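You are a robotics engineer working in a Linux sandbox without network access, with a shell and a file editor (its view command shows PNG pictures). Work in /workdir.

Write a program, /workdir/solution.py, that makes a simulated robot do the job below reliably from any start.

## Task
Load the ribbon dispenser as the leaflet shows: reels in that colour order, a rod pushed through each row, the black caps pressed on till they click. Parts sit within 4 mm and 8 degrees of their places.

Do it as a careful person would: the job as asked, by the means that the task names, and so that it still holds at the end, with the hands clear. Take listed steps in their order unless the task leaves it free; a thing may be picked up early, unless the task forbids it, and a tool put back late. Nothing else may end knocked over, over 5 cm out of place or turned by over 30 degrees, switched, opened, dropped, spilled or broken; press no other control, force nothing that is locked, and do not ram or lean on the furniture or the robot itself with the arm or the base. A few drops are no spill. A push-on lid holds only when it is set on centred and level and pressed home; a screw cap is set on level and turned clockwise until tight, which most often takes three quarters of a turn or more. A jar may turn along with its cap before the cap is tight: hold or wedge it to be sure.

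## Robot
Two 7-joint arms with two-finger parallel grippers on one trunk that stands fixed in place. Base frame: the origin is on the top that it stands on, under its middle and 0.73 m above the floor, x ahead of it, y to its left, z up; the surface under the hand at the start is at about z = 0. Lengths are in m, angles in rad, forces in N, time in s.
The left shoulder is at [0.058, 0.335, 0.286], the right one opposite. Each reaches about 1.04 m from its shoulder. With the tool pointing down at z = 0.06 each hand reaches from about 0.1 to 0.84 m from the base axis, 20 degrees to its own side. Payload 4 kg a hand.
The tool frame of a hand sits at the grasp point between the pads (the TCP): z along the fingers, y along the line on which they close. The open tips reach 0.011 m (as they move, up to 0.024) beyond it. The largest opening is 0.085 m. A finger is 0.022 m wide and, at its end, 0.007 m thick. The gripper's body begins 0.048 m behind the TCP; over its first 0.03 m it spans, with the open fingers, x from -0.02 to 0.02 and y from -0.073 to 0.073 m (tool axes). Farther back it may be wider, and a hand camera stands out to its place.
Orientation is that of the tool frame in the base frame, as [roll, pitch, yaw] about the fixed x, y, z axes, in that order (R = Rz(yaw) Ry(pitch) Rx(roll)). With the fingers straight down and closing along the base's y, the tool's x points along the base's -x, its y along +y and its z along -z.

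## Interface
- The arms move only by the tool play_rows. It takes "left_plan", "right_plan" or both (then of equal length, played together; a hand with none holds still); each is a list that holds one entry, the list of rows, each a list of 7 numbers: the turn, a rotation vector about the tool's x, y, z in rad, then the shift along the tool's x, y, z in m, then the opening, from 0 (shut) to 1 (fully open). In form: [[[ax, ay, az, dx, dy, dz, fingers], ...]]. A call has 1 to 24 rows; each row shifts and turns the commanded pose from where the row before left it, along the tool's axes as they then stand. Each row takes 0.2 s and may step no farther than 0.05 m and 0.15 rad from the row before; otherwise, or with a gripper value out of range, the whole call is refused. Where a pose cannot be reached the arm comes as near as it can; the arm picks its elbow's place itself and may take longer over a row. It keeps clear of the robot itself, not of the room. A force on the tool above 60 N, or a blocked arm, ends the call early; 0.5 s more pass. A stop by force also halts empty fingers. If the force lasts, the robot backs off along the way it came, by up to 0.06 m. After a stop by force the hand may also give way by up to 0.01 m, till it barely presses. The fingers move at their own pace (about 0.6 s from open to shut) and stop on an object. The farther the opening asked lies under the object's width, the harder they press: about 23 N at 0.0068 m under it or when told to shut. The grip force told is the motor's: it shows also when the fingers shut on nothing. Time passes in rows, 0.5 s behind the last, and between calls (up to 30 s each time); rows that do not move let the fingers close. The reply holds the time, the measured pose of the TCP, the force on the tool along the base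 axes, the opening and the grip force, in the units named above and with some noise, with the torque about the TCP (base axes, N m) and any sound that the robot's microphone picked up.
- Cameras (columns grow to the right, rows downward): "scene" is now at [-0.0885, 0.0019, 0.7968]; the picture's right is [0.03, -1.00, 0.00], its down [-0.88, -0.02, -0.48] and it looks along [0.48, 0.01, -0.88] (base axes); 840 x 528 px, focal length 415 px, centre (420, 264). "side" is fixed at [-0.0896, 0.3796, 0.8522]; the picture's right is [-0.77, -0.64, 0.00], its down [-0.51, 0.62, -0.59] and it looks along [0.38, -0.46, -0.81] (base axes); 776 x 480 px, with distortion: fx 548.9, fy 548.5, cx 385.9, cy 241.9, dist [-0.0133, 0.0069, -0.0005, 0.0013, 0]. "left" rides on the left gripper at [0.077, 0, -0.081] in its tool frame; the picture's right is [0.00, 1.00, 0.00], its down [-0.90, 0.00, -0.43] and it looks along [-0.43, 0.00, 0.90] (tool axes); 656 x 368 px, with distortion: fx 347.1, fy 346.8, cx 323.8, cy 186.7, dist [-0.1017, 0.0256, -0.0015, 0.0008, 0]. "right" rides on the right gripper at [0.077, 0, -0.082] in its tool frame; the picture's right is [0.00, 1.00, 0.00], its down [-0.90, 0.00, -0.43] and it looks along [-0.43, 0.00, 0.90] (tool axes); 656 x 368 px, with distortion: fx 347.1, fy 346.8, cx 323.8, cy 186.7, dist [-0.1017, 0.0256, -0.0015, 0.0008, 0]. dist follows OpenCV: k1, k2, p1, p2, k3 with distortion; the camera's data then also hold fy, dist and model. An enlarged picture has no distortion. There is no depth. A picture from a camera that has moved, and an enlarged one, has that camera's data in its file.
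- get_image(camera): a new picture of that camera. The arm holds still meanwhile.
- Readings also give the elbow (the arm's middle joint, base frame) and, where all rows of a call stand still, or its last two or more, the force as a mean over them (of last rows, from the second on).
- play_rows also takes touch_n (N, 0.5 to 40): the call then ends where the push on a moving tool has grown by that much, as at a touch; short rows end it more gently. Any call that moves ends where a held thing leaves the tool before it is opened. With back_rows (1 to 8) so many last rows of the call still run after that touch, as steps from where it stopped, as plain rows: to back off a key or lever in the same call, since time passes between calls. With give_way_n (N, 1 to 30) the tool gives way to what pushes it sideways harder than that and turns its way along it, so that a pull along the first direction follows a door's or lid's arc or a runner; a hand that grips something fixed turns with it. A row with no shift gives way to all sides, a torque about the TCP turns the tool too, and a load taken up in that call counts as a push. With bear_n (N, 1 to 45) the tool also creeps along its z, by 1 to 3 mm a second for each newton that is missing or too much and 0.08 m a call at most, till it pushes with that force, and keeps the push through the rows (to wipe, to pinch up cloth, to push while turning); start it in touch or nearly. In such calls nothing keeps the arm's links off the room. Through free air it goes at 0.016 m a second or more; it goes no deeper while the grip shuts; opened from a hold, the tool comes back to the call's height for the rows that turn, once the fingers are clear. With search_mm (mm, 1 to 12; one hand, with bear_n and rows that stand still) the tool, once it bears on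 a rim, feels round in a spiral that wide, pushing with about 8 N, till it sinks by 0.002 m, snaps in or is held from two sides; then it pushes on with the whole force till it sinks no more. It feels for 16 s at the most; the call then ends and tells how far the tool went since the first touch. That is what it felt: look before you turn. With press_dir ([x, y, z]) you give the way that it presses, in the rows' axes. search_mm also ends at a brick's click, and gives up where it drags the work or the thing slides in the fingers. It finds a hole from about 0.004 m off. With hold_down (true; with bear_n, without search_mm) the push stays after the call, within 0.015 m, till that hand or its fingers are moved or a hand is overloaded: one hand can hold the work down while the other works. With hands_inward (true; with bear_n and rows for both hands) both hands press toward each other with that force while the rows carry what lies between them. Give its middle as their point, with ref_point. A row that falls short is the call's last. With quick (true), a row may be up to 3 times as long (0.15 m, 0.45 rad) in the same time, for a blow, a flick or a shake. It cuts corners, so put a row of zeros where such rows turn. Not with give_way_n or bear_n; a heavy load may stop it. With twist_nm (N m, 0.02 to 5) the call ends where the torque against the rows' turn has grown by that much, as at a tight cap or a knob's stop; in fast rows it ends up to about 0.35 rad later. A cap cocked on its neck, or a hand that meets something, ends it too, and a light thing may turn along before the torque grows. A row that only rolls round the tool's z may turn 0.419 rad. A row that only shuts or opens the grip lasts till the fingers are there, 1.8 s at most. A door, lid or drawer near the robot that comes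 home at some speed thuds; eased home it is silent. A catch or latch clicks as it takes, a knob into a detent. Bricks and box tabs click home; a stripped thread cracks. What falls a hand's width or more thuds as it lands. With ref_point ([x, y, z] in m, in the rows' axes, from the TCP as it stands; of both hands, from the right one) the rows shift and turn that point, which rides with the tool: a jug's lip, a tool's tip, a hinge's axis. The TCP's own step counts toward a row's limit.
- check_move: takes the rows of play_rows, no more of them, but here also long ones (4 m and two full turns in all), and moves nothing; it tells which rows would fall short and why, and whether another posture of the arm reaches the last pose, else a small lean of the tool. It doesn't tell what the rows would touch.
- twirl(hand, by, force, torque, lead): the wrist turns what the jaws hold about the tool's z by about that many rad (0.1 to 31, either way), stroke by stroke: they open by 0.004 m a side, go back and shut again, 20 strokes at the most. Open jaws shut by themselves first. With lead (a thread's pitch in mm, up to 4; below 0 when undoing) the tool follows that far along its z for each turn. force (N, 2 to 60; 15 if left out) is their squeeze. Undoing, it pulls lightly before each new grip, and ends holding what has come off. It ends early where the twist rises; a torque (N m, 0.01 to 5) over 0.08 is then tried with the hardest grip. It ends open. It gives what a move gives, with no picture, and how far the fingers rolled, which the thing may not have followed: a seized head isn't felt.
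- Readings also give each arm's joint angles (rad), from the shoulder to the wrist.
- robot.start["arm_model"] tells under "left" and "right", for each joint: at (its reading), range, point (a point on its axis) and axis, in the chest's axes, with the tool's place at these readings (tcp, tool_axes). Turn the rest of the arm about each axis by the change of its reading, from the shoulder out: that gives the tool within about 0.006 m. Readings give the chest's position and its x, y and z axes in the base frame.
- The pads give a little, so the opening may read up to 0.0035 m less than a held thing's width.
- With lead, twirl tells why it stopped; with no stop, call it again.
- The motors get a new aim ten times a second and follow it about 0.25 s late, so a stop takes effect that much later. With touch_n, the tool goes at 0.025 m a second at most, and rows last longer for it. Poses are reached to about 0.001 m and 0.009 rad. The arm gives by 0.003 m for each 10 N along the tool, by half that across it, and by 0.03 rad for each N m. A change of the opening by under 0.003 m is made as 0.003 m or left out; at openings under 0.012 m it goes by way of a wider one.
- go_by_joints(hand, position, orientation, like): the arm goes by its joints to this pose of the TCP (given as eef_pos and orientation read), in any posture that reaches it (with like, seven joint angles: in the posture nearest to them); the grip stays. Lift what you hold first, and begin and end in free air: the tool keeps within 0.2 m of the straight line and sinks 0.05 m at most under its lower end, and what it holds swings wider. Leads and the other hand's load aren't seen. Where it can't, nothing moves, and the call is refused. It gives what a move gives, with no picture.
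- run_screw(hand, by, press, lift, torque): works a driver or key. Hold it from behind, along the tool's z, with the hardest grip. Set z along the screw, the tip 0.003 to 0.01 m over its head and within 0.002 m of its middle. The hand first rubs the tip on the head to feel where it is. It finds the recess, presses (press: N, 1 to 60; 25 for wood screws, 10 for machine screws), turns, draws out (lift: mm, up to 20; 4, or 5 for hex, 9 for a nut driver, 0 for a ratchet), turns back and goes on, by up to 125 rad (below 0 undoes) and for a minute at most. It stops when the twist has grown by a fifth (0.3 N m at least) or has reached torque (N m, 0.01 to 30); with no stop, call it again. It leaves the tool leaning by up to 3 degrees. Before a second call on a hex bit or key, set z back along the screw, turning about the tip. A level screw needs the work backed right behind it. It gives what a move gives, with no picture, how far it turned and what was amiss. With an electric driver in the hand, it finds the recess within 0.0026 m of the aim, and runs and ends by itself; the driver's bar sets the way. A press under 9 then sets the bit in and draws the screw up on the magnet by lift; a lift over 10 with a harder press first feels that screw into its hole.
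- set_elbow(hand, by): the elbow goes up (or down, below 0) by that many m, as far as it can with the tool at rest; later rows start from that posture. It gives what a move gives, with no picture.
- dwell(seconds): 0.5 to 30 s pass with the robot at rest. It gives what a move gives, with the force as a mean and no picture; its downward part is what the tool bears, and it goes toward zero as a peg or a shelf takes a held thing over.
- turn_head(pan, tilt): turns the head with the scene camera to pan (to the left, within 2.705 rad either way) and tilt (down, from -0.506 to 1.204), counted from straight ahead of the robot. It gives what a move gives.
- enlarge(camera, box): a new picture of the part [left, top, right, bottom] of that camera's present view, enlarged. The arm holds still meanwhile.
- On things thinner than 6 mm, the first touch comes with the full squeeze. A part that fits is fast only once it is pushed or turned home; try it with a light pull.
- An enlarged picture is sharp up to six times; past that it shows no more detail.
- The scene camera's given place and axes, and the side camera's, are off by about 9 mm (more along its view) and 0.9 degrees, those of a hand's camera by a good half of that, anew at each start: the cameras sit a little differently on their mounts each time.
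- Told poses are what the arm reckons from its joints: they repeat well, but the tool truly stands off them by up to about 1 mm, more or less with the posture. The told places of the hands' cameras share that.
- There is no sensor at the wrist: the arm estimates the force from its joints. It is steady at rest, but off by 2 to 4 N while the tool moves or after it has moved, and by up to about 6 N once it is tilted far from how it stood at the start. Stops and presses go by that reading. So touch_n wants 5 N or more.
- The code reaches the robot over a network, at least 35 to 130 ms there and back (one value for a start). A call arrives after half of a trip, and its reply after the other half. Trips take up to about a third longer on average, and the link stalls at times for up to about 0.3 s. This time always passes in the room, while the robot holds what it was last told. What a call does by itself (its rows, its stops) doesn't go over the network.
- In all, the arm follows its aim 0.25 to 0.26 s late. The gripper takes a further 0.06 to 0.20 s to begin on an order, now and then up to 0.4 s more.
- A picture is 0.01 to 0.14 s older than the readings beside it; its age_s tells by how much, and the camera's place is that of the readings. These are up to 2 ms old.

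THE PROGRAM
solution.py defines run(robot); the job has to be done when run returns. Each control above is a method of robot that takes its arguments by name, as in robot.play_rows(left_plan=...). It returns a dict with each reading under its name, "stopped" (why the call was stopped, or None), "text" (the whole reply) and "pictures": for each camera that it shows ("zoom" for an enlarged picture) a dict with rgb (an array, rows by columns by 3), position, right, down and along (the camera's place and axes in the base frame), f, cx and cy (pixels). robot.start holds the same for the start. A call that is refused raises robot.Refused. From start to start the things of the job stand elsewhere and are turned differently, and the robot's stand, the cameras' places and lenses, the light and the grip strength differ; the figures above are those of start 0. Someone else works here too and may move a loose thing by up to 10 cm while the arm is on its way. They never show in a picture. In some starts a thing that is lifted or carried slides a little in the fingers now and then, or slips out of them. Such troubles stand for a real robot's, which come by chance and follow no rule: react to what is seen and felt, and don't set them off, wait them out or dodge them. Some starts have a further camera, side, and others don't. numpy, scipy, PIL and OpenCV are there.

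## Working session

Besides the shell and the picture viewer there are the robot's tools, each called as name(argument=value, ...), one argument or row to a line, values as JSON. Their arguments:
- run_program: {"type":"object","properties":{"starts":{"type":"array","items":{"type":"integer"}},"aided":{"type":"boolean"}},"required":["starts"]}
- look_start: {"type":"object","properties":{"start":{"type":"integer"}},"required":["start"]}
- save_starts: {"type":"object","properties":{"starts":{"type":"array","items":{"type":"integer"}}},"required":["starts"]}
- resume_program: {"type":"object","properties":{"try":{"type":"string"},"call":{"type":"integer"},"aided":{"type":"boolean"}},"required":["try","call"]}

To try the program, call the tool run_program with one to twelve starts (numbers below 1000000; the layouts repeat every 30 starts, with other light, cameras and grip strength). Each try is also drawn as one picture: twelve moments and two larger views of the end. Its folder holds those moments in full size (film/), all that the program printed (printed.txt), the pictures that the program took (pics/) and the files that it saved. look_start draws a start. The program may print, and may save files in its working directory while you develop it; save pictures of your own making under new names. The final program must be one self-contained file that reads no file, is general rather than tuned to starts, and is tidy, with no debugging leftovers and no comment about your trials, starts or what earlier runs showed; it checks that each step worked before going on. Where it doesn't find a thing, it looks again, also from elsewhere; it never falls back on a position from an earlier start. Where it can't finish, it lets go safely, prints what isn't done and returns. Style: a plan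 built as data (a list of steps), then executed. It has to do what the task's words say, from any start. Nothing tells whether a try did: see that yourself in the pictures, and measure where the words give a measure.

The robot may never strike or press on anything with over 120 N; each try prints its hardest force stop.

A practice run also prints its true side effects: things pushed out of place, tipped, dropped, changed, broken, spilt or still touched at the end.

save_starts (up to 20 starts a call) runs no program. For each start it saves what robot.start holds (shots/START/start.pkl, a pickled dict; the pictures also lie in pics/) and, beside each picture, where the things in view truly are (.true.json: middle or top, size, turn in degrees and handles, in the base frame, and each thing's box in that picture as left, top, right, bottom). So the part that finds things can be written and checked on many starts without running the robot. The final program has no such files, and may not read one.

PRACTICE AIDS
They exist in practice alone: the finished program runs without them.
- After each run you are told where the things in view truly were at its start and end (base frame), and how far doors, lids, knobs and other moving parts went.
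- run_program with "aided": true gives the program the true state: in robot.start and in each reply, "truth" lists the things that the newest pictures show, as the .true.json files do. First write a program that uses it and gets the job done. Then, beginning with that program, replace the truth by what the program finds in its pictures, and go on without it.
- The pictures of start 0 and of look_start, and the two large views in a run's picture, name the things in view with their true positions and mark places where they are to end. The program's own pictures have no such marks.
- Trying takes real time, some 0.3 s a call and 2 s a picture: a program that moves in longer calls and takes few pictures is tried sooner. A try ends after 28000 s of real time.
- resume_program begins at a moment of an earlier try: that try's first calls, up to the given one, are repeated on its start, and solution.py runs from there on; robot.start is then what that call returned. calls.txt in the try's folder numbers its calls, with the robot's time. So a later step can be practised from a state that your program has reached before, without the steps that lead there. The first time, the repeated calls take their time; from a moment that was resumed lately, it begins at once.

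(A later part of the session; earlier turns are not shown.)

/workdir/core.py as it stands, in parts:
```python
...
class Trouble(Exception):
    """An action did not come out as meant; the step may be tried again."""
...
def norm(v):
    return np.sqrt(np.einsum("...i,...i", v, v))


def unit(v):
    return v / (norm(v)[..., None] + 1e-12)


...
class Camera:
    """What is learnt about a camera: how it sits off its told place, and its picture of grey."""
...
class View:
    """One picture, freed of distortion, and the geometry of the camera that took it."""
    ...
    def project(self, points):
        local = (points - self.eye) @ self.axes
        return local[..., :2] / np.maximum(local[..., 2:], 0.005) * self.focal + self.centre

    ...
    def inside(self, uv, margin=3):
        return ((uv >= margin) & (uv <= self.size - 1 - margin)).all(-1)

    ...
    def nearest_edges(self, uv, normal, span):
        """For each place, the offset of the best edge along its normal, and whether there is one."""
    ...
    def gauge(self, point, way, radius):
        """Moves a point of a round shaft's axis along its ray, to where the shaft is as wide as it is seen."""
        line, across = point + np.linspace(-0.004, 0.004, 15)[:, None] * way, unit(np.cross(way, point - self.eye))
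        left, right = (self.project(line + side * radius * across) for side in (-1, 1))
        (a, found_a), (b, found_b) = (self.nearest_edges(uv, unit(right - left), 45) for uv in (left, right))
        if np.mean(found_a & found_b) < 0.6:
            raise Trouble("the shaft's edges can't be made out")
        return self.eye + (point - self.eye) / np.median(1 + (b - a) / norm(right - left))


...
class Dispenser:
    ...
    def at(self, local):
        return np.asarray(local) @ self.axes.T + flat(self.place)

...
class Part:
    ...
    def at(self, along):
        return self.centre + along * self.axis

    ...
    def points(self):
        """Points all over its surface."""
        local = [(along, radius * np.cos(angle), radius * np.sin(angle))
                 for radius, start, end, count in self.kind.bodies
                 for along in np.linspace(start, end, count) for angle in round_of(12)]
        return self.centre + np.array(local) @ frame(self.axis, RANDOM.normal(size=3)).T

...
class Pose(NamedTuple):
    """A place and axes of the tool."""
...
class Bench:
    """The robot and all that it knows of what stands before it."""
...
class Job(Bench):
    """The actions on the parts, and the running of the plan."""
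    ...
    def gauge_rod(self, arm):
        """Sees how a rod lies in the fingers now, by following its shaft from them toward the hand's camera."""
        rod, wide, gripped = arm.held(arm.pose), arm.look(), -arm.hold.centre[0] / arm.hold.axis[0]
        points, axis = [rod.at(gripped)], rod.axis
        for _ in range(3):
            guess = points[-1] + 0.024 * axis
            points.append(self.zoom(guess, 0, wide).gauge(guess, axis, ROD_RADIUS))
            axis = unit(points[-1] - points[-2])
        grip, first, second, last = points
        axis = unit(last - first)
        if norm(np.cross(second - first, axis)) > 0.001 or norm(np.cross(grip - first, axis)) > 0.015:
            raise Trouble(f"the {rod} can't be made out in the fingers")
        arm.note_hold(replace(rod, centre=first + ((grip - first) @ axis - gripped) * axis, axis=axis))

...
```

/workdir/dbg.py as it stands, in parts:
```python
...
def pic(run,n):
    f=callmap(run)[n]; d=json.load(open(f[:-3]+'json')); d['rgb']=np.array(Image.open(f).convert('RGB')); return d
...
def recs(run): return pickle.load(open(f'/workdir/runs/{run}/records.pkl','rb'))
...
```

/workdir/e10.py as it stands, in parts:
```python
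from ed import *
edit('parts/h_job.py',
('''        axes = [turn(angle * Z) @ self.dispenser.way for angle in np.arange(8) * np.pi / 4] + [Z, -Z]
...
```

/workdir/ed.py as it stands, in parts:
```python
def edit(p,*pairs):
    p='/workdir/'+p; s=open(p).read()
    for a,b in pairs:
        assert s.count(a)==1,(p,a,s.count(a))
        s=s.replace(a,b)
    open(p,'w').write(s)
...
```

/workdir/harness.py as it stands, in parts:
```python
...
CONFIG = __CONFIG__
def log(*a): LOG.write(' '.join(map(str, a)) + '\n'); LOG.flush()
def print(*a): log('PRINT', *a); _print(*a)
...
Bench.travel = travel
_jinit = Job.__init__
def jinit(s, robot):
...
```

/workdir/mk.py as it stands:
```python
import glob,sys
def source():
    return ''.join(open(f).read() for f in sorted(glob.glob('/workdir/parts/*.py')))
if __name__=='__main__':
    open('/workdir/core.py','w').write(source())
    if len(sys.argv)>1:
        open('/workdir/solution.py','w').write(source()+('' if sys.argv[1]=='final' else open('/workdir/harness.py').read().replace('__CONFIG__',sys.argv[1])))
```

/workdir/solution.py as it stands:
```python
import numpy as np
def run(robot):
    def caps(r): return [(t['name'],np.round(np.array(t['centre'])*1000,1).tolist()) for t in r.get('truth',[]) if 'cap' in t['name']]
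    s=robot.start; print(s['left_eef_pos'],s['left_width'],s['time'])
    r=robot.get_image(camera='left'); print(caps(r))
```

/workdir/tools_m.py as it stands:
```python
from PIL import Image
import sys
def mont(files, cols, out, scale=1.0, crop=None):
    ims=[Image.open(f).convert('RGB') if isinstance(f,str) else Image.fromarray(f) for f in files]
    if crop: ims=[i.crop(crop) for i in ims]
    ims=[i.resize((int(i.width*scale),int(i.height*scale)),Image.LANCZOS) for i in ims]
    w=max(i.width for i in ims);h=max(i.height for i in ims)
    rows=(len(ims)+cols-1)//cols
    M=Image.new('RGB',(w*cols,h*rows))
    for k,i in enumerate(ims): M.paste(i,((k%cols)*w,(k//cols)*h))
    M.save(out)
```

resume_program(
  try="046_start31088",
  call=270,
  aided=true,
)

```text
start 31088: the program ran to its end; ended at 436 s after 1 calls; force stops 0; side effects: none; picture: runs/049_start31088/film.png
truly, at the start (base frame, m): green ribbon reel middle [0.292, 0.246, 0.036], turned 0.0 degrees; teal ribbon reel middle [0.387, 0.09, 0.036], turned 0.0 degrees; blue ribbon reel middle [0.292, 0.142, 0.036], turned 0.0 degrees; purple ribbon reel middle [0.387, 0.194, 0.036], turned 0.0 degrees; wooden rod middle [0.253, -0.287, 0.027], turned -157.0 degrees; pink ribbon reel middle [0.292, 0.194, 0.036], turned 0.0 degrees; red ribbon reel middle [0.387, 0.246, 0.036], turned 0.0 degrees; orange ribbon reel middle [0.292, 0.09, 0.036], turned 0.0 degrees; yellow ribbon reel middle [0.387, 0.142, 0.036], turned 0.0 degrees; wooden rod middle [0.211, -0.288, 0.027], turned -157.0 degrees; black end cap middle [0.222, 0.054, 0.022], turned 0.0 degrees; black end cap middle [0.222, 0.109, 0.022], turned 0.0 degrees; ribbon leaflet middle [0.59, -0.088,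 0.133], turned -89.0 degrees; ribbon dispenser middle [0.335, -0.07, 0.036], turned -90.0 degrees; ribbon work board middle [0.325, -0.07, 0.013], turned -90.0 degrees
truly, at the end (base frame, m): green ribbon reel middle [0.296, -0.021, 0.042], turned 0.0 degrees; teal ribbon reel middle [0.296, -0.054, 0.042], turned 0.0 degrees; blue ribbon reel middle [0.295, -0.086, 0.042], turned 0.0 degrees; purple ribbon reel middle [0.295, -0.117, 0.042], turned 0.0 degrees; wooden rod middle [0.375, -0.075, 0.041], turned -180.0 degrees; pink ribbon reel middle [0.376, -0.021, 0.042], turned 0.0 degrees; red ribbon reel middle [0.376, -0.054, 0.042], turned 0.0 degrees; orange ribbon reel middle [0.375, -0.085, 0.042], turned 0.0 degrees; yellow ribbon reel middle [0.376, -0.117, 0.042], turned 0.0 degrees; wooden rod middle [0.295, -0.075, 0.041], turned -180.0 degrees; black end cap middle [0.226, -0.027, 0.022], turned 8.0 degrees; black end cap middle [0.222, 0.109, 0.022], turned 0.0 degrees; ribbon work board middle [0.325, -0.07, 0.013], turned -90.0 degrees; ribbon dispenser middle [0.335, -0.069, 0.036], turned -90.0 degrees; ribbon leaflet middle [0.59, -0.088, 0.133], turned -89.0 degrees
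[0.2224, 0.06, 0.0717] 0.0344 435.4
[('black end cap', [226.0, -27.0, 22.0]), ('black end cap', [222.0, 109.0, 22.0])]
```

```bash
cd /workdir; python3 mk.py final >/dev/null; grep -n -i "gauge" runs/046_start31253/log.txt | cut -c1-200; sed -n 205,216p runs/046_start31253/calls.txt; python3 - <<'E'
from dbg import *
r='046_start31253'
ims=[pic(r,n)['rgb'] for n in (209,210,211,212)]
mont(ims,2,'v.png',0.9)
E
cat t37.py
```

```text
93:   GAUGE failed 212 the shaft's edges can't be made out
95:   gauge 217 hold [50.3 -0.  19.1] -0.002 -> [50.3 -0.  17.6] -0.001  tilt 89.9
111:   gauge 243 hold [49.8  0.  19.2] 0.003 -> [49.8 -0.  19.1] 0.004  tilt 90.2
121:   gauge 269 hold [50.3  0.  18.9] -0.005 -> [50.3 -0.  18.8] -0.004  tilt 90.3
205 339.2 s play_rows
206 340.1 s play_rows
207 340.2 s enlarge
208 343.2 s play_rows
209 343.3 s get_image
210 343.3 s enlarge
211 343.4 s enlarge
212 343.5 s enlarge
213 344.5 s play_rows
214 344.5 s get_image
215 344.6 s enlarge
216 344.7 s enlarge
from dbg import *
def gauge(view, rod, across):
    alongs=np.linspace(ROD_NECK,ROD_TIP,400); pts=rod.at(alongs[:,None]); pts=pts[view.inside(view.project(pts),20)]
    sides=[view.project(pts+s*0.004*across) for s in(1,-1)]; width=norm(sides[0]-sides[1]); normal=unit(sides[0]-sides[1])
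    (a,fa),(b,fb)=(view.nearest_edges(uv,normal,25) for uv in sides)
    ratio=width/(width+a-b); m=np.median(ratio); ok=abs(ratio-m)<0.01
    return view.eye+m*(pts.mean(0)-view.eye), ok.mean(), np.median((a+b)/2)/width.mean()*8, ratio[ok].std()
for d in sorted(glob.glob('runs/044_*')):
    run=d[5:]
    for g in pickle.load(open(d+'/gauge.pkl','rb')):
        V=[View(pic(run,n[0]),Camera(nm,m,gr)) for n,nm,m,gr in g['views']]; P=Pose(*g['pose']); rod=Part(ROD,'wood',*g['prior'])
        R_=[gauge(v,rod,P.R[:,1]) for v in V[1:4]]; pts=np.array([r[0] for r in R_]); t=g['truth']
        axis=unit(pts[2]-pts[0]); centre=pts[0]+((rod.centre-pts[0])@axis)*axis; down=np.cross(rod.axis,P.R[:,1])
        print(run[9:],'along %.0f'%((P.p-rod.centre)@rod.axis*1000),'depth',(pts-rod.centre)@down*1000,'ok',[round(float(r[1]),2) for r in R_],'side %.1f'%R_[2][2],'| zerr prior %.1f gauge %.1f'%((rod.centre[2]-t['centre'][2])*1000,(centre[2]-t['centre'][2])*1000),'tilt prior %.1f gauge %.1f true %d'%(np.degrees(np.arccos(rod.axis[2])),np.degrees(np.arccos(axis[2])),t['tilt']))
```

View /workdir/v.png

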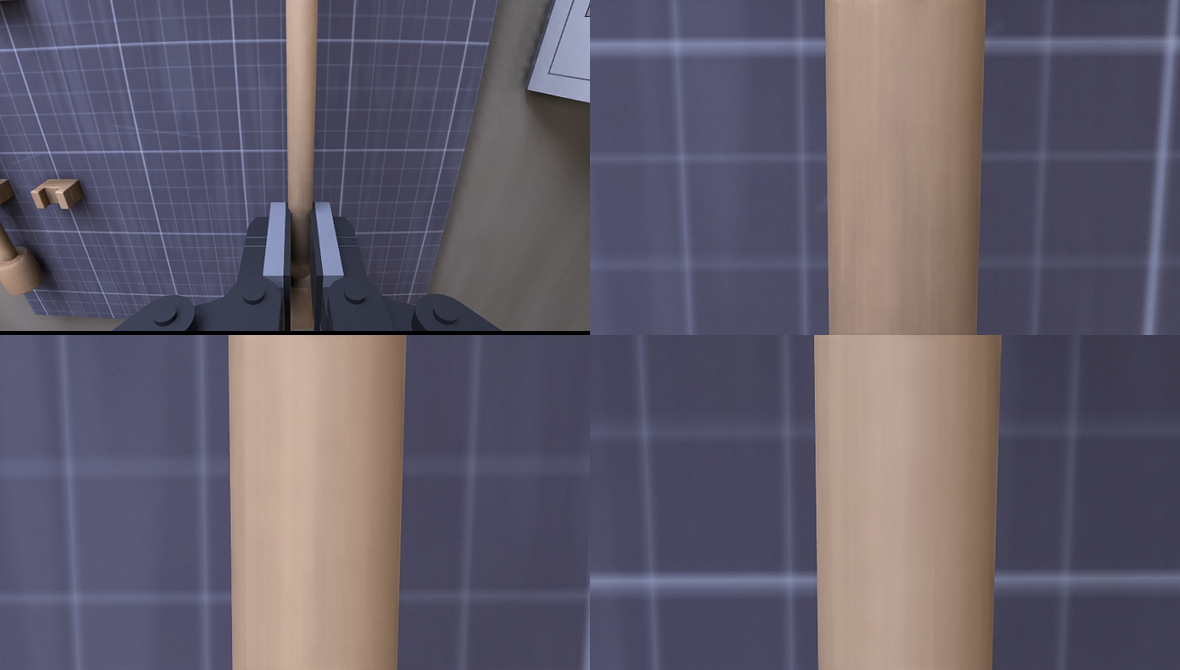

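```bash
cd /workdir; python3 mk.py >/dev/null; python3 - <<'E'
from dbg import *
r='046_start31253'
R=recs(r)
cam=[v for x in R for v in x['views'] if v[0][1]=='right'][0]
C=Camera('right',cam[1],cam[2]); print(C.mount*1000)
for calls in ((209,210,211,212),(214,215,216,217),(240,241,242,243)):
    W=View(pic(r,calls[0]),C); V=[View(pic(r,n),C) for n in calls[1:]]
    d=pic(r,calls[0])
    # tool pose from the camera's told place
    m=np.array([[0,1,0],[-0.9,0,-0.43],[-0.43,0,0.9]]).T
    u,_,vt=np.linalg.svd(m); m=u@vt
    Rt=W.told_axes@m.T; p=W.told_eye-Rt@np.array([0.077,0,-0.082]); P=Pose(p,Rt)
    pts=[P.at(np.array([0,0,0.019]))]; axis=Rt[:,0]
    for v in V:
        point=pts[-1]+0.024*axis; way=axis
        line, across = point + np.linspace(-0.004, 0.004, 15)[:, None] * way, unit(np.cross(way, point - v.eye))
        left, right = (v.project(line + side * 0.004 * across) for side in (-1, 1))
        (a, fa), (b, fb) = (v.nearest_edges(uv, unit(right - left), 45) for uv in (left, right))
        print(calls[0],v.size,left[[0,-1]].tolist(),'\n',a,fa.mean(),'\n',b,fb.mean())
        pts.append(v.eye + (point - v.eye) / np.median(1 + (b - a) / norm(right - left))); axis=unit(pts[-1]-pts[-2])
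        print((pts[-1]-p)@Rt*1000)
E
```

```text
[-1.7  2.6 14.6 -6.9 -8.   3.6]
209 [656 373] [[422.45795492307195, 261.0844323978001], [426.22098089892455, 111.51221738965243]] 
 [-10.  -10.1 -10.3 -10.2 -10.1 -10.1 -10.4 -10.1 -10.  -10.4 -10.4 -10.2 -10.4 -10.5 -10.5] 1.0 
 [-5.8 -5.5 -5.6 -5.5 -5.5 -5.8 -5.9 -5.8 -5.9 -5.6 -5.6 -5.8 -5.9 -5.9 -6. ] 1.0
[25.2 -0.  16.7]
209 [656 373] [[436.4893969617136, 291.19723648634215], [442.3026392628459, 100.7882796748604]] 
 [-6.9 -6.7 -6.9 -6.8 -6.6 -6.8 -6.6 -6.7 -6.7 -6.5 -6.8 -6.5 -6.8 -6.4 -6.4] 1.0 
 [-10.5 -10.6 -10.9 -11.  -11.1 -10.8 -11.2 -11.2 -11.5 -11.5 -11.6 -11.8 -11.7 -12.  -12. ] 0.9333333333333333
[48.6 -0.1 16.5]
209 [656 373] [[441.279120671692, 126.76261725859399], [447.32187010820127, -111.2886000456424]] 
 [-12.3 -12.1 -12.4 -12.2 -12.5 -12.6 -12.5 -12.6 -45.  -45.  -45.  -45.  -45.  -45.  -45. ] 0.5333333333333333 
 [-12.9 -12.9 -12.6 -12.9 -13.  -13.1 -12.7 -13.  -45.  -45.  -45.  -45.  -45.  -45.  -45. ] 0.5333333333333333
[72.6 -0.1 16.4]
214 [656 373] [[428.14382259442027, 252.35993971834012], [431.7279760912388, 103.05292127997802]] 
 [-14.3 -14.1 -14.1 -14.3 -14.3 -14.3 -14.3 -14.4 -14.5 -14.2 -14.6 -14.5 -14.5 -14.8 -14.7] 0.9333333333333333 
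 [ -9.8  -9.6  -9.6  -9.8  -9.9 -10.  -10.  -10.   -9.7  -9.9 -10.  -10.1 -10.1 -10.3 -10.3] 0.8666666666666667
[25.2 -0.  16.7]
214 [656 373] [[444.14761527721555, 279.5618242353007], [449.84202338664375, 88.83010099692126]] 
 [-11.4 -11.1 -11.4 -11.1 -11.2 -11.3 -11.  -11.3 -11.1 -11.  -11.  -11.  -10.7 -11.  -10.7] 1.0 
 [-15.2 -15.5 -15.5 -15.6 -15.9 -15.9 -16.  -16.1 -16.1 -16.4 -16.6 -16.8 -16.6 -16.7 -17. ] 1.0
[48.6 -0.  16.7]
214 [656 373] [[452.73718176027876, 129.06227888284172], [458.65631728675135, -108.88832522748316]] 
 [-14.8 -15.  -15.  -15.3 -15.2 -15.2 -15.3 -15.2 -45.  -45.  -45.  -45.  -45.  -45.  -45. ] 0.5333333333333333 
 [-15.1 -15.1 -15.3 -15.5 -15.4 -15.8 -15.6 -15.6 -15.8 -45.  -45.  -45.  -45.  -45.  -45. ] 0.6
[72.6 -0.  16.7]
240 [656 373] [[422.41904680399546, 248.5439704794623], [426.09542632280727, 98.72403997554821]] 
 [-11.  -11.1 -11.  -11.1 -11.1 -11.1 -11.4 -11.3 -11.2 -11.6 -11.5 -11.3 -11.8 -11.5 -11.5] 0.9333333333333333 
 [-9.  -8.7 -8.7 -8.9 -9.  -9.1 -9.2 -9.3 -9.  -9.  -9.  -9.1 -9.2 -9.4 -9.3] 1.0
[24.6 -0.  17.9]
240 [656 373] [[436.5860093623993, 274.79484048044185], [441.81979904865756, 86.43178787344857]] 
 [-7.7 -7.6 -7.6 -7.6 -7.6 -7.8 -7.7 -7.6 -7.9 -7.5 -7.6 -7.7 -7.6 -7.8 -7.6] 1.0 
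 [-10.  -10.  -10.  -10.3 -10.3 -10.1 -10.3 -10.4 -10.5 -10.6 -10.8 -10.7 -10.6 -10.8 -11. ] 1.0
[48.2 -0.  18. ]
240 [656 373] [[444.67254791062453, 133.34205689598866], [450.47621463699306, -98.92154458372329]] 
 [-10.  -10.3 -10.  -10.3 -10.2 -10.2 -10.4 -10.1 -10.5 -45.  -45.  -45.  -45.  -45.  -45. ] 0.6 
 [ -9.7  -9.7  -9.9 -10.  -10.1 -10.3 -10.  -10.  -10.2 -45.  -45.  -45.  -45.  -45.  -45. ] 0.6
[72.2 -0.  18.2]
```

```bash
cd /workdir; cat ed.py; python3 - <<'E'
from ed import *
edit('b_view',"""        if np.mean(found_a & found_b) < 0.6:
            raise Trouble("the shaft's edges can't be made out")
        return self.eye + (point - self.eye) / np.median(1 + (b - a) / norm(right - left))""",
"""        found = found_a & found_b & self.inside(left) & self.inside(right)
        if found.sum() < 6:
            raise Trouble("the shaft's edges can't be made out")
        return self.eye + (point - self.eye) / np.median((1 + (b - a) / norm(right - left))[found])""")
edit('h_job',"guess = points[-1] + 0.024 * axis","guess = points[-1] + 0.022 * axis")
E
grep -n "orange reel" -A1 runs/046_start31022/log.txt | head -30 | cut -c1-200; cat runs/046_start31022/printed.txt; cat runs/042_start21133/printed.txt
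```

```text
def edit(p,*pairs):
    p='/workdir/'+p; s=open(p).read()
    for a,b in pairs:
        assert s.count(a)==1,(p,a,s.count(a))
        s=s.replace(a,b)
    open(p,'w').write(s)
def between(p,a,b,new):
    p='/workdir/'+p; s=open(p).read(); assert s.count(a)==1,(a,s.count(a)); i=s.index(a); j=s.index(b,i+1) if b else len(s)
    open(p,'w').write(s[:i]+new+s[j:])
7:   sightings [38, 39] orange reel 0.64[243 143  28] 0.33[341 228  28]
8-   sightings [38, 39] red reel 0.70[340 300  28]
--
23:STEP orange reel of the far row try 1 call 59 t 112.3 real 103 cpu 18
24:   inspect [61, 64] orange reel score 0.67 at [241.4 140.6  35.8] axis [0.0, 1.0, 0.0] 
25:   GRASP orange reel axis [-1.0, -0.0, -0.0] tilt 0.00 room 11.3
26-   feel left 67 calls 1 True [-0.2 -0.2  0.5] F [-0.5  0.4 -2.3] w 65.9
--
28:   check_hold [72] orange reel score 0.62 at [323.7 -35.6 103.9] axis [-0.01, 1.0, 0.01] 
29:PRINT orange reel of the far row: the orange reel needs a better grip
30:   check_hold [74] orange reel score 0.61 at [324.2 -35.3 134.2] axis [-0.01, 1.0, 0.0] 
31-   feel left 76 calls 3 False [ 0.5 -0.1 10.8] F [-1.  -0.5  1. ] w 46.6
--
34:STEP orange reel of the far row try 2 call 85 t 155.2 real 133 cpu 24
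35:   inspect [88, 91] orange reel score 0.73 at [ 335.  -168.9   34.8] axis [-0.01, 1.0, 0.0] 
36:   GRASP orange reel axis [-1.0, 0.0, -0.0] tilt 0.00 room 19.3
37-   feel left 94 calls 1 True [ 0.1 -0.1  0.2] F [ 0.4 -0.1 -1.1] w 66.2
--
39:   check_hold [99] orange reel score 0.60 at [324.  -35.9  96.6] axis [-0.01, 1.0, 0.01] 
40-   feel left 101 calls 1 True [-0.  -0.6  1.1] F [0.1 0.8 2.5] w 47.4
41:   shows_done 104 left orange reel True 0.59 0.59
42-STEP red reel of the far row try 1 call 104 t 188.2 real 158 cpu 27
--
93:   shows_done 225 scene orange reel True 0.61 0.61
94-   shows_done 225 scene red reel True 0.75 0.75
--
123:   shows_done 284 scene orange reel True 0.61 0.62
124-   shows_done 284 scene red reel True 0.75 0.76
--
176:   shows_done 374 scene orange reel True 0.58 0.65
orange reel of the far row: the orange reel needs a better grip
Done: the dispenser is loaded.
orange reel of the far row: the orange reel needs a better grip
blue reel of the near row: the blue reel needs a better grip
Done: the dispenser is loaded.Traceback (most recent call last):
  File "<stdin>", line 2, in <module>
  File "/workdir/ed.py", line 2, in edit
    p='/workdir/'+p; s=open(p).read()
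                       ~~~~^^^
FileNotFoundError: [Errno 2] No such file or directory: '/workdir/b_view'
```

```bash
cd /workdir; python3 - <<'E'
from ed import *
edit('parts/b_view.py',("""        if np.mean(found_a & found_b) < 0.6:
            raise Trouble("the shaft's edges can't be made out")
        return self.eye + (point - self.eye) / np.median(1 + (b - a) / norm(right - left))""",
"""        found = found_a & found_b & self.inside(left) & self.inside(right)
        if found.sum() < 6:
            raise Trouble("the shaft's edges can't be made out")
        return self.eye + (point - self.eye) / np.median((1 + (b - a) / norm(right - left))[found])"""))
edit('parts/h_job.py',("guess = points[-1] + 0.024 * axis","guess = points[-1] + 0.022 * axis"))
E
sed -n 64,74p runs/046_start31022/calls.txt
cat > solution.py <<'E'
import numpy as np
def run(robot):
    def caps(r): return [(t['name'],np.round(np.array(t['centre'])*1000,1).tolist()) for t in r.get('truth',[]) if 'orange' in t['name']]
    s=robot.start; print(s['left_eef_pos'],s['left_width'],s['time'])
    r=robot.get_image(camera='left'); print(caps(r))
    for row in ([0]*7,[0,0,0,0,0,-0.015,0],[0,0,0,0,0,-0.015,0],[0,0,0,0,0,-0.025,0]):
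        r=robot.play_rows(left_plan=[[row]]); print(r['left_width'],r['left_eef_pos'],r['left_wrist_force'],r.get('heard'))
        r=robot.get_image(camera='left'); print(caps(r))
E
```

```text
64 121.0 s get_image
65 125.8 s play_rows
66 126.7 s play_rows
67 128.6 s play_rows
68 130.3 s play_rows
69 131.4 s play_rows
70 131.6 s enlarge
71 134.5 s play_rows
72 134.7 s get_image
73 136.3 s play_rows
74 136.5 s get_image
```

resume_program(
  try="046_start31022",
  call=67,
  aided=true,
)

```text
start 31022: the program ran to its end; ended at 134 s after 9 calls; force stops 0; side effects: rb orange is still touched; picture: runs/050_start31022/film.png
truly, at the start (base frame, m): green ribbon reel middle [0.242, 0.296, 0.036], turned 0.0 degrees; teal ribbon reel middle [0.337, 0.14, 0.036], turned 0.0 degrees; blue ribbon reel middle [0.242, 0.192, 0.036], turned 0.0 degrees; purple ribbon reel middle [0.337, 0.244, 0.036], turned 0.0 degrees; wooden rod middle [0.203, -0.238, 0.027], turned -157.0 degrees; pink ribbon reel middle [0.242, 0.244, 0.036], turned 0.0 degrees; red ribbon reel middle [0.337, 0.296, 0.036], turned 0.0 degrees; orange ribbon reel middle [0.242, 0.14, 0.036], turned 0.0 degrees; yellow ribbon reel middle [0.337, 0.192, 0.036], turned 0.0 degrees; wooden rod middle [0.161, -0.238, 0.027], turned -157.0 degrees; black end cap middle [0.172, 0.104, 0.022], turned 0.0 degrees; black end cap middle [0.172, 0.159, 0.022], turned 0.0 degrees; ribbon leaflet middle [0.558, 0.0, 0.133], turned -89.0 degrees; ribbon dispenser middle [0.285, -0.02, 0.036], turned -90.0 degrees; ribbon work board middle [0.275, -0.02, 0.013], turned -90.0 degrees
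truly, at the end (base frame, m): green ribbon reel middle [0.242, 0.296, 0.036], turned 0.0 degrees; teal ribbon reel middle [0.337, 0.14, 0.036], turned 0.0 degrees; blue ribbon reel middle [0.242, 0.192, 0.036], turned 0.0 degrees; purple ribbon reel middle [0.337, 0.244, 0.036], turned 0.0 degrees; wooden rod middle [0.203, -0.238, 0.027], turned -165.0 degrees; pink ribbon reel middle [0.242, 0.244, 0.036], turned 0.0 degrees; red ribbon reel middle [0.337, 0.296, 0.036], turned 0.0 degrees; orange ribbon reel middle [0.241, 0.14, 0.093], turned 0.0 degrees; yellow ribbon reel middle [0.326, -0.068, 0.042], turned 0.0 degrees; wooden rod middle [0.161, -0.238, 0.027], turned -165.0 degrees; black end cap middle [0.172, 0.104, 0.022], turned 0.0 degrees; black end cap middle [0.172, 0.159, 0.022], turned 0.0 degrees; ribbon dispenser middle [0.285, -0.02, 0.036], turned -90.0 degrees; ribbon work board middle [0.275, -0.02, 0.013], turned -90.0 degrees; ribbon leaflet middle [0.558, 0.0, 0.133], turned -89.0 degrees
[0.241, 0.1405, 0.0496] 0.0659 128.6
[('orange ribbon reel', [242.0, 140.0, 36.0])]
0.0474 [0.2409, 0.1406, 0.0492] [-1.0, 0.7, -2.6] None
[('orange ribbon reel', [241.0, 140.0, 37.0])]
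0.0474 [0.241, 0.14, 0.0646] [0.2, 0.6, -2.9] None
[('orange ribbon reel', [241.0, 140.0, 53.0])]
0.0474 [0.2406, 0.1404, 0.0798] [-0.7, -0.6, -2.8] None
[('orange ribbon reel', [241.0, 140.0, 68.0])]
0.0474 [0.2415, 0.14, 0.1048] [0.3, -1.5, -2.4] None
[('orange ribbon reel', [241.0, 140.0, 93.0])]
```

```bash
cd /workdir; tail -22 harness.py; python3 - <<'E'
from ed import *
edit('harness.py',("_jinit = Job.__init__","""_locate = Bench.locate
def locate(s, part):
    _locate(s, part); key = '%s %s' % (part.colour, STEP.row)
    if STEP.tries == 1 and key in CONFIG.get('shifts', {}): part.centre = part.centre + CONFIG['shifts'][key] * part.axis; log('   SHIFT', key)
Bench.locate = locate
_jinit = Job.__init__"""))
E
python3 mk.py "{'shifts':{'wood far':0.05,'wood near':0.085}}"
```

```text
    JOB = s; _jinit(s, robot)
Job.__init__ = jinit
_give = Job.give_up
def give_up(s):
    log(traceback.format_exc()[-700:]); _give(s)
Job.give_up = give_up
_run = run
def run(robot):
    global SPY, T0, STEP, DROPS, FAULTS
    SPY = Spy(robot); T0 = _time.time(); STEP = None
    DROPS = dict(CONFIG.get('drops', {})); FAULTS = {k: list(v) for k, v in CONFIG.get('faults', {}).items()}
    if CONFIG.get('random'):
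        g = np.random.default_rng(int(abs(robot.start['left_eef_pos'][0] * 1e4 + robot.start['pictures']['scene']['rgb'].sum() % 1000)))
        keys = [c + ' far' for c in ('yellow', 'orange', 'red', 'pink')] + [c + ' near' for c in ('purple', 'blue', 'teal', 'green')]
        n = CONFIG['random']
        for k in [*g.choice(keys, n[0], False), *g.choice(['wood far', 'wood near'], n[1], False), *g.choice(['black far', 'black near'], n[2], False)]:
            DROPS[str(k)] = (g.uniform(0.1, 1), g.normal(size=3) * CONFIG.get('spin', 0.15))
        log('DROPS', DROPS)
    try: _run(SPY)
    except Exception: print(traceback.format_exc()[-900:])
    log('END calls', SPY.n, 't', SPY.t, 'real %.0f' % (_time.time() - T0))
    pickle.dump(RECORDS, open('records.pkl', 'wb'))
```

run_program(
  starts=[31253,31088],
)

```text
start 31253: the program ran to its end; ended at 1001 s after 762 calls; force stops 0; side effects: none; picture: runs/051_start31253/film.png
truly, at the start (base frame, m): green ribbon reel middle [0.292, 0.346, 0.036], turned 0.0 degrees; teal ribbon reel middle [0.387, 0.19, 0.036], turned 0.0 degrees; blue ribbon reel middle [0.292, 0.242, 0.036], turned 0.0 degrees; purple ribbon reel middle [0.387, 0.294, 0.036], turned 0.0 degrees; wooden rod middle [0.253, -0.187, 0.027], turned -157.0 degrees; pink ribbon reel middle [0.292, 0.294, 0.036], turned 0.0 degrees; red ribbon reel middle [0.387, 0.346, 0.036], turned 0.0 degrees; orange ribbon reel middle [0.292, 0.19, 0.036], turned 0.0 degrees; yellow ribbon reel middle [0.387, 0.242, 0.036], turned 0.0 degrees; wooden rod middle [0.211, -0.188, 0.027], turned -157.0 degrees; black end cap middle [0.222, 0.154, 0.022], turned 0.0 degrees; black end cap middle [0.222, 0.209, 0.022], turned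 0.0 degrees; ribbon dispenser middle [0.335, 0.03, 0.036], turned -90.0 degrees; ribbon leaflet middle [0.594, 0.041, 0.133], turned -92.0 degrees; ribbon work board middle [0.325, 0.03, 0.013], turned -90.0 degrees
truly, at the end (base frame, m): green ribbon reel middle [0.395, -0.023, 0.05], turned 132.0 degrees; teal ribbon reel middle [0.415, -0.044, 0.063], turned 114.0 degrees; blue ribbon reel middle [0.434, -0.065, 0.077], turned 119.0 degrees; purple ribbon reel middle [0.451, -0.089, 0.09], turned 155.0 degrees; wooden rod middle [0.533, -0.06, 0.104], turned 92.0 degrees; pink ribbon reel middle [0.456, 0.029, 0.05], turned 132.0 degrees; red ribbon reel middle [0.474, 0.008, 0.063], turned 106.0 degrees; orange ribbon reel middle [0.493, -0.015, 0.077], turned 62.0 degrees; yellow ribbon reel middle [0.512, -0.037, 0.09], turned 97.0 degrees; wooden rod middle [0.345, -0.181, 0.019], turned 43.0 degrees; black end cap middle [0.221, 0.154, 0.022], turned 0.0 degrees; black end cap middle [0.221, 0.209, 0.022], turned 0.0 degrees
wood rod of the far row: something is in the way of the right fingers
wood rod of the far row: the shaft's edges can't be made out
wood rod of the far row: the wood rod can't be made out in the fingers
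wood rod of the far row: the wood rod can't be made out in the fingers
wood rod of the far row: the wood rod can't be made out in the fingers
wood rod of the far row: the rod won't go into its row
wood rod of the far row: the wood rod can't be made out in the fingers
wood rod of the far row: the wood rod can't be made out in the fingers
wood rod of the far row: the rod won't go into its row
orange reel of the far row: no longer seen in its place
orange reel of the far row: the left arm fell short of its aim
Once more: the left arm was stopped: stopped in row 11 (left hand): the held thing left the tool; the commanded pose is now the measured one
Once more: the orange reel slipped out of the fingers
yellow reel of the far row: no longer seen in its place
yellow reel of the far row: the yellow reel needs a better grip
Once more: the dispenser is nowhere to be seen
Once more: the dispenser is nowhere to be seen
Stopped: the dispenser is nowhere to be seen
Not done: yellow reel of the far row, orange reel of the far row, wood rod of the far row, wood rod of the near row, black cap of the far row, black cap of the near row

start 31088: the program ran to its end; ended at 884 s after 643 calls; force stops 0; side effects: none; picture: runs/051_start31088/film.png
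truly, at the start (base frame, m): green ribbon reel middle [0.292, 0.246, 0.036], turned 0.0 degrees; teal ribbon reel middle [0.387, 0.09, 0.036], turned 0.0 degrees; blue ribbon reel middle [0.292, 0.142, 0.036], turned 0.0 degrees; purple ribbon reel middle [0.387, 0.194, 0.036], turned 0.0 degrees; wooden rod middle [0.253, -0.287, 0.027], turned -157.0 degrees; pink ribbon reel middle [0.292, 0.194, 0.036], turned 0.0 degrees; red ribbon reel middle [0.387, 0.246, 0.036], turned 0.0 degrees; orange ribbon reel middle [0.292, 0.09, 0.036], turned 0.0 degrees; yellow ribbon reel middle [0.387, 0.142, 0.036], turned 0.0 degrees; wooden rod middle [0.211, -0.288, 0.027], turned -157.0 degrees; black end cap middle [0.222, 0.054, 0.022], turned 0.0 degrees; black end cap middle [0.222, 0.109, 0.022], turned 0.0 degrees; ribbon leaflet middle [0.59, -0.088, 0.133], turned -89.0 degrees; ribbon dispenser middle [0.335, -0.07, 0.036], turned -90.0 degrees; ribbon work board middle [0.325, -0.07, 0.013], turned -90.0 degrees
truly, at the end (base frame, m): green ribbon reel middle [0.259, 0.422, 0.031], turned 23.0 degrees; teal ribbon reel middle [0.263, 0.39, 0.033], turned 28.0 degrees; blue ribbon reel middle [0.27, 0.359, 0.034], turned 46.0 degrees; purple ribbon reel middle [0.275, 0.328, 0.036], turned 33.0 degrees; wooden rod middle [0.361, 0.305, 0.035], turned -157.0 degrees; pink ribbon reel middle [0.339, 0.435, 0.031], turned 103.0 degrees; red ribbon reel middle [0.342, 0.404, 0.033], turned 139.0 degrees; orange ribbon reel middle [0.341, 0.377, 0.049], turned 2.0 degrees; yellow ribbon reel middle [0.351, 0.339, 0.038], turned 5.0 degrees; wooden rod middle [0.346, -0.281, 0.019], turned 178.0 degrees; black end cap middle [0.22, 0.054, 0.022], turned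 3.0 degrees; black end cap middle [0.211, 0.187, 0.022], turned 21.0 degrees; ribbon dispenser middle [0.306, 0.381, 0.027], turned -81.0 degrees
wood rod of the far row: something is in the way of the right fingers
wood rod of the far row: the wood rod can't be made out in the fingers
wood rod of the far row: the wood rod can't be made out in the fingers
wood rod of the far row: the wood rod can't be made out in the fingers
wood rod of the far row: the wood rod can't be made out in the fingers
wood rod of the far row: the wood rod can't be made out in the fingers
wood rod of the far row: the wood rod can't be made out in the fingers
wood rod of the far row: the rod won't go into its row
orange reel of the far row: no longer seen in its place
orange reel of the far row: the orange reel won't go into its pocket
Once more: the left arm fell short of its aim
Once more: the left arm fell short of its aim
Stopped: the orange reel slipped out of the fingers
Not done: orange reel of the far row, wood rod of the far row, wood rod of the near row, black cap of the far row, black cap of the near row
```

```bash
cd /workdir; awk '/STEP wood/{f=1} f' runs/051_start31088/log.txt | grep -v "shows_done.*True" | cut -c1-190 | head -90
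```

```text
STEP wood rod of the far row try 1 call 201 t 313.8 real 217 cpu 47
   inspect [203, 206] wood rod score 0.59 at [ 253.1 -286.9   25.3] axis [0.01, 1.0, 0.05] 
   SHIFT wood far
   GRASP wood rod axis [1.0, 0.0, -0.0] tilt 0.21 room 6.0
   feel right 209 calls 1 True [-0.4  0.1 -0.5] F [-0.8  0.4 -0.7] w 16.7
   fit [212] scene 0.61 [335.5 -70.6   2.6] 
   gauge 217 hold [49.9  0.  18.4] -0.001 -> [49.9 -0.  19.7] 0.001  tilt 90.1
   feel right 219 calls 2 True [-0.9 -0.3 -0.3] F [ 0.1 -1.5  0.6] w 8.1
   feel right 224 calls 3 False [0.6 0.1 3.4] F [-1.5  0.   2.2] w 0.0
PRINT wood rod of the far row: something is in the way of the right fingers
   fit [230] scene 0.56 [335.5 -70.5   1.4] 
STEP wood rod of the far row try 2 call 231 t 360.7 real 252 cpu 53
   inspect [234, 237] wood rod score 0.33 at [371.1 -90.2  42.6] axis [0.03, 1.0, 0.04] 
   sightings [238] wood rod
   sightings [242, 243] wood rod 0.60[ 209 -289   28] 0.58[ 382 -162   28] 0.39[403 164  28] 0.38[304 162  28]
   sightings [242, 243] wood rod 0.60[ 209 -291   28] 0.58[ 382 -161   28] 0.39[403 164  28] 0.38[305 164  28]
   inspect [245, 248] wood rod score 0.63 at [ 210.9 -286.5   25.3] axis [0.01, 1.0, 0.05] 
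   GRASP wood rod axis [1.0, -0.0, -0.0] tilt 0.40 room 0.8
   feel right 251 calls 1 True [ 0.6  0.2 -0.1] F [ 1.5 -0.9 -0.4] w 16.7
   fit [254] scene 0.62 [335.6 -70.5   1.6] 
   gauge 259 hold [49.8 -0.  19. ] -0.001 -> [49.8  0.  18. ] -0.007  tilt 89.5
   feel right 261 calls 3 False [   0.8 -124.    -0. ] F [0.1 0.5 0.7] w 7.7
   GAUGE failed 268 the wood rod can't be made out in the fingers
PRINT wood rod of the far row: the wood rod can't be made out in the fingers
   gauge 273 hold [49.8  0.  18. ] -0.007 -> [49.5  0.  12.9] -0.116  tilt 83.6
   feel right 275 calls 3 False [ 0.2  0.  10.9] F [ 0.1 -1.9  1.1] w 7.7
   fit [282] scene 0.53 [335.6 -70.1   3.2] 
STEP wood rod of the far row try 3 call 283 t 435.6 real 319 cpu 72
   inspect [285, 288] wood rod score 0.67 at [ 345.4 -281.5   18. ] axis [-0.01, 1.0, -0.04] 
   GRASP wood rod axis [1.0, 0.0, 0.0] tilt 0.04 room 3.8
   feel right 291 calls 1 True [ 0.3 -0.6  0.2] F [-1.9  0.   0.3] w 16.4
   fit [294] scene 0.59 [335.5 -70.2   3.1] 
   GAUGE failed 299 the wood rod can't be made out in the fingers
PRINT wood rod of the far row: the wood rod can't be made out in the fingers
   gauge 304 hold [50.6 -0.  19. ] -0.005 -> [50.6 -0.  19.4] -0.002  tilt 90.1
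   feel right 306 calls 3 False [-0.5  0.  11.4] F [-1.9 -0.3  1.7] w 7.7
   fit [313] scene 0.56 [335.4 -70.3   3.7] 
STEP wood rod of the far row try 4 call 314 t 477.1 real 354 cpu 81
   inspect [316, 319] wood rod score 0.66 at [ 345.5 -279.8   18.2] axis [-0.0, 1.0, -0.03] 
   GRASP wood rod axis [1.0, -0.0, 0.0] tilt 0.03 room 4.1
   feel right 322 calls 1 True [ 0.4 -0.1 -0.4] F [-1.   0.   1.2] w 16.7
   fit [325] scene 0.54 [335.4 -70.2   3.4] 
   GAUGE failed 330 the wood rod can't be made out in the fingers
PRINT wood rod of the far row: the wood rod can't be made out in the fingers
   GAUGE failed 335 the wood rod can't be made out in the fingers
   feel right 337 calls 3 False [ 0.3  0.2 12.1] F [-1.  -0.9  1.3] w 7.7
   fit [344] scene 0.58 [335.4 -70.2   3.3] 
STEP wood rod of the far row try 5 call 345 t 518.5 real 389 cpu 88
   inspect [347, 350] wood rod score 0.66 at [ 345.9 -280.1   18.1] axis [-0.01, 1.0, -0.04] 
   GRASP wood rod axis [1.0, 0.0, 0.0] tilt 0.04 room 3.9
   feel right 353 calls 1 True [-0.2  0.2  0.5] F [-0.5 -0.8 -0.3] w 17.7
   fit [356] scene 0.55 [335.4 -70.2   3.5] 
   GAUGE failed 361 the wood rod can't be made out in the fingers
PRINT wood rod of the far row: the wood rod can't be made out in the fingers
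   gauge 366 hold [49.8  0.  19.7] -0.000 -> [49.8  0.  19.6] -0.006  tilt 89.8
   feel right 368 calls 3 False [-0.   0.5 11.3] F [-1.6  0.2  0.7] w 7.7
   fit [375] scene 0.56 [335.4 -70.3   3.6] 
STEP wood rod of the far row try 6 call 376 t 560.2 real 424 cpu 97
   inspect [378, 381] wood rod score 0.67 at [ 346.9 -279.6   17.5] axis [0.0, 1.0, -0.04] 
   GRASP wood rod axis [1.0, 0.0, 0.0] tilt 0.04 room 3.5
   feel right 384 calls 1 True [-0.6 -0.4  0.2] F [-0.3  0.  -0.5] w 16.7
   fit [387] scene 0.60 [335.4 -70.3   3.3] 
   gauge 392 hold [50.6 -0.  19.2] -0.002 -> [50.6  0.  19.1] 0.000  tilt 90.3
   feel right 394 calls 3 False [   0.  -126.5   -0.1] F [-1.4 -0.4 -0.1] w 7.7
   GAUGE failed 401 the wood rod can't be made out in the fingers
PRINT wood rod of the far row: the wood rod can't be made out in the fingers
   GAUGE failed 406 the wood rod can't be made out in the fingers
   feel right 408 calls 3 False [-0.4 -0.1 13.1] F [-0.5  0.7  1.8] w 7.7
   fit [415] scene 0.56 [335.4 -70.1   1. ] 
STEP wood rod of the far row try 7 call 416 t 608.6 real 472 cpu 106
   inspect [418, 421] wood rod score 0.66 at [ 345.7 -279.5   18. ] axis [-0.01, 1.0, -0.04] 
   GRASP wood rod axis [1.0, -0.0, 0.0] tilt 0.04 room 4.1
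   feel right 424 calls 1 True [0.3 0.6 0.2] F [-0.4  1.1  0.9] w 16.7
   fit [427] scene 0.56 [335.3 -70.2   1.3] 
   gauge 432 hold [49.6 -0.  19.5] -0.001 -> [49.6 -0.  20.1] 0.001  tilt 90.2
   feel right 434 calls 3 False [   0.9 -125.3    0.1] F [-0.9 -0.6 -0.6] w 7.7
   GAUGE failed 441 the wood rod can't be made out in the fingers
PRINT wood rod of the far row: the wood rod can't be made out in the fingers
   gauge 446 hold [49.6 -0.  20.1] 0.001 -> [49.4  0.  16.1] -0.073  tilt 85.7
   feel right 448 calls 3 False [-0.3 -0.6 10.5] F [-0.4  0.5 -0.1] w 7.7
   fit [455] scene 0.55 [335.3 -70.1   1. ] 
STEP wood rod of the far row try 8 call 456 t 657.5 real 519 cpu 114
   inspect [458, 461] wood rod score 0.65 at [ 347.2 -280.9   18.3] axis [-0.0, 1.0, -0.04] 
   GRASP wood rod axis [1.0, 0.0, 0.0] tilt 0.04 room 3.9
   feel right 464 calls 1 True [-0.3 -0.7  0.1] F [-0.5  0.2 -0.1] w 16.7
   fit [467] scene 0.55 [335.3 -70.1   0.2] 
   gauge 472 hold [50.6  0.  18.7] -0.006 -> [50.6  0.  18.5] -0.005  tilt 90.3
   feel right 474 calls 3 False [   0.1 -125.3   -0. ] F [-1.   0.1 -0.1] w 7.7
   gauge 481 hold [50.6  0.  18.5] -0.005 -> [50.1  0.  12. ] -0.139  tilt 82.5
   feel right 483 calls 3 False [   0.4 -123.6    0.1] F [-1.1  1.2  0.2] w 7.7
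```

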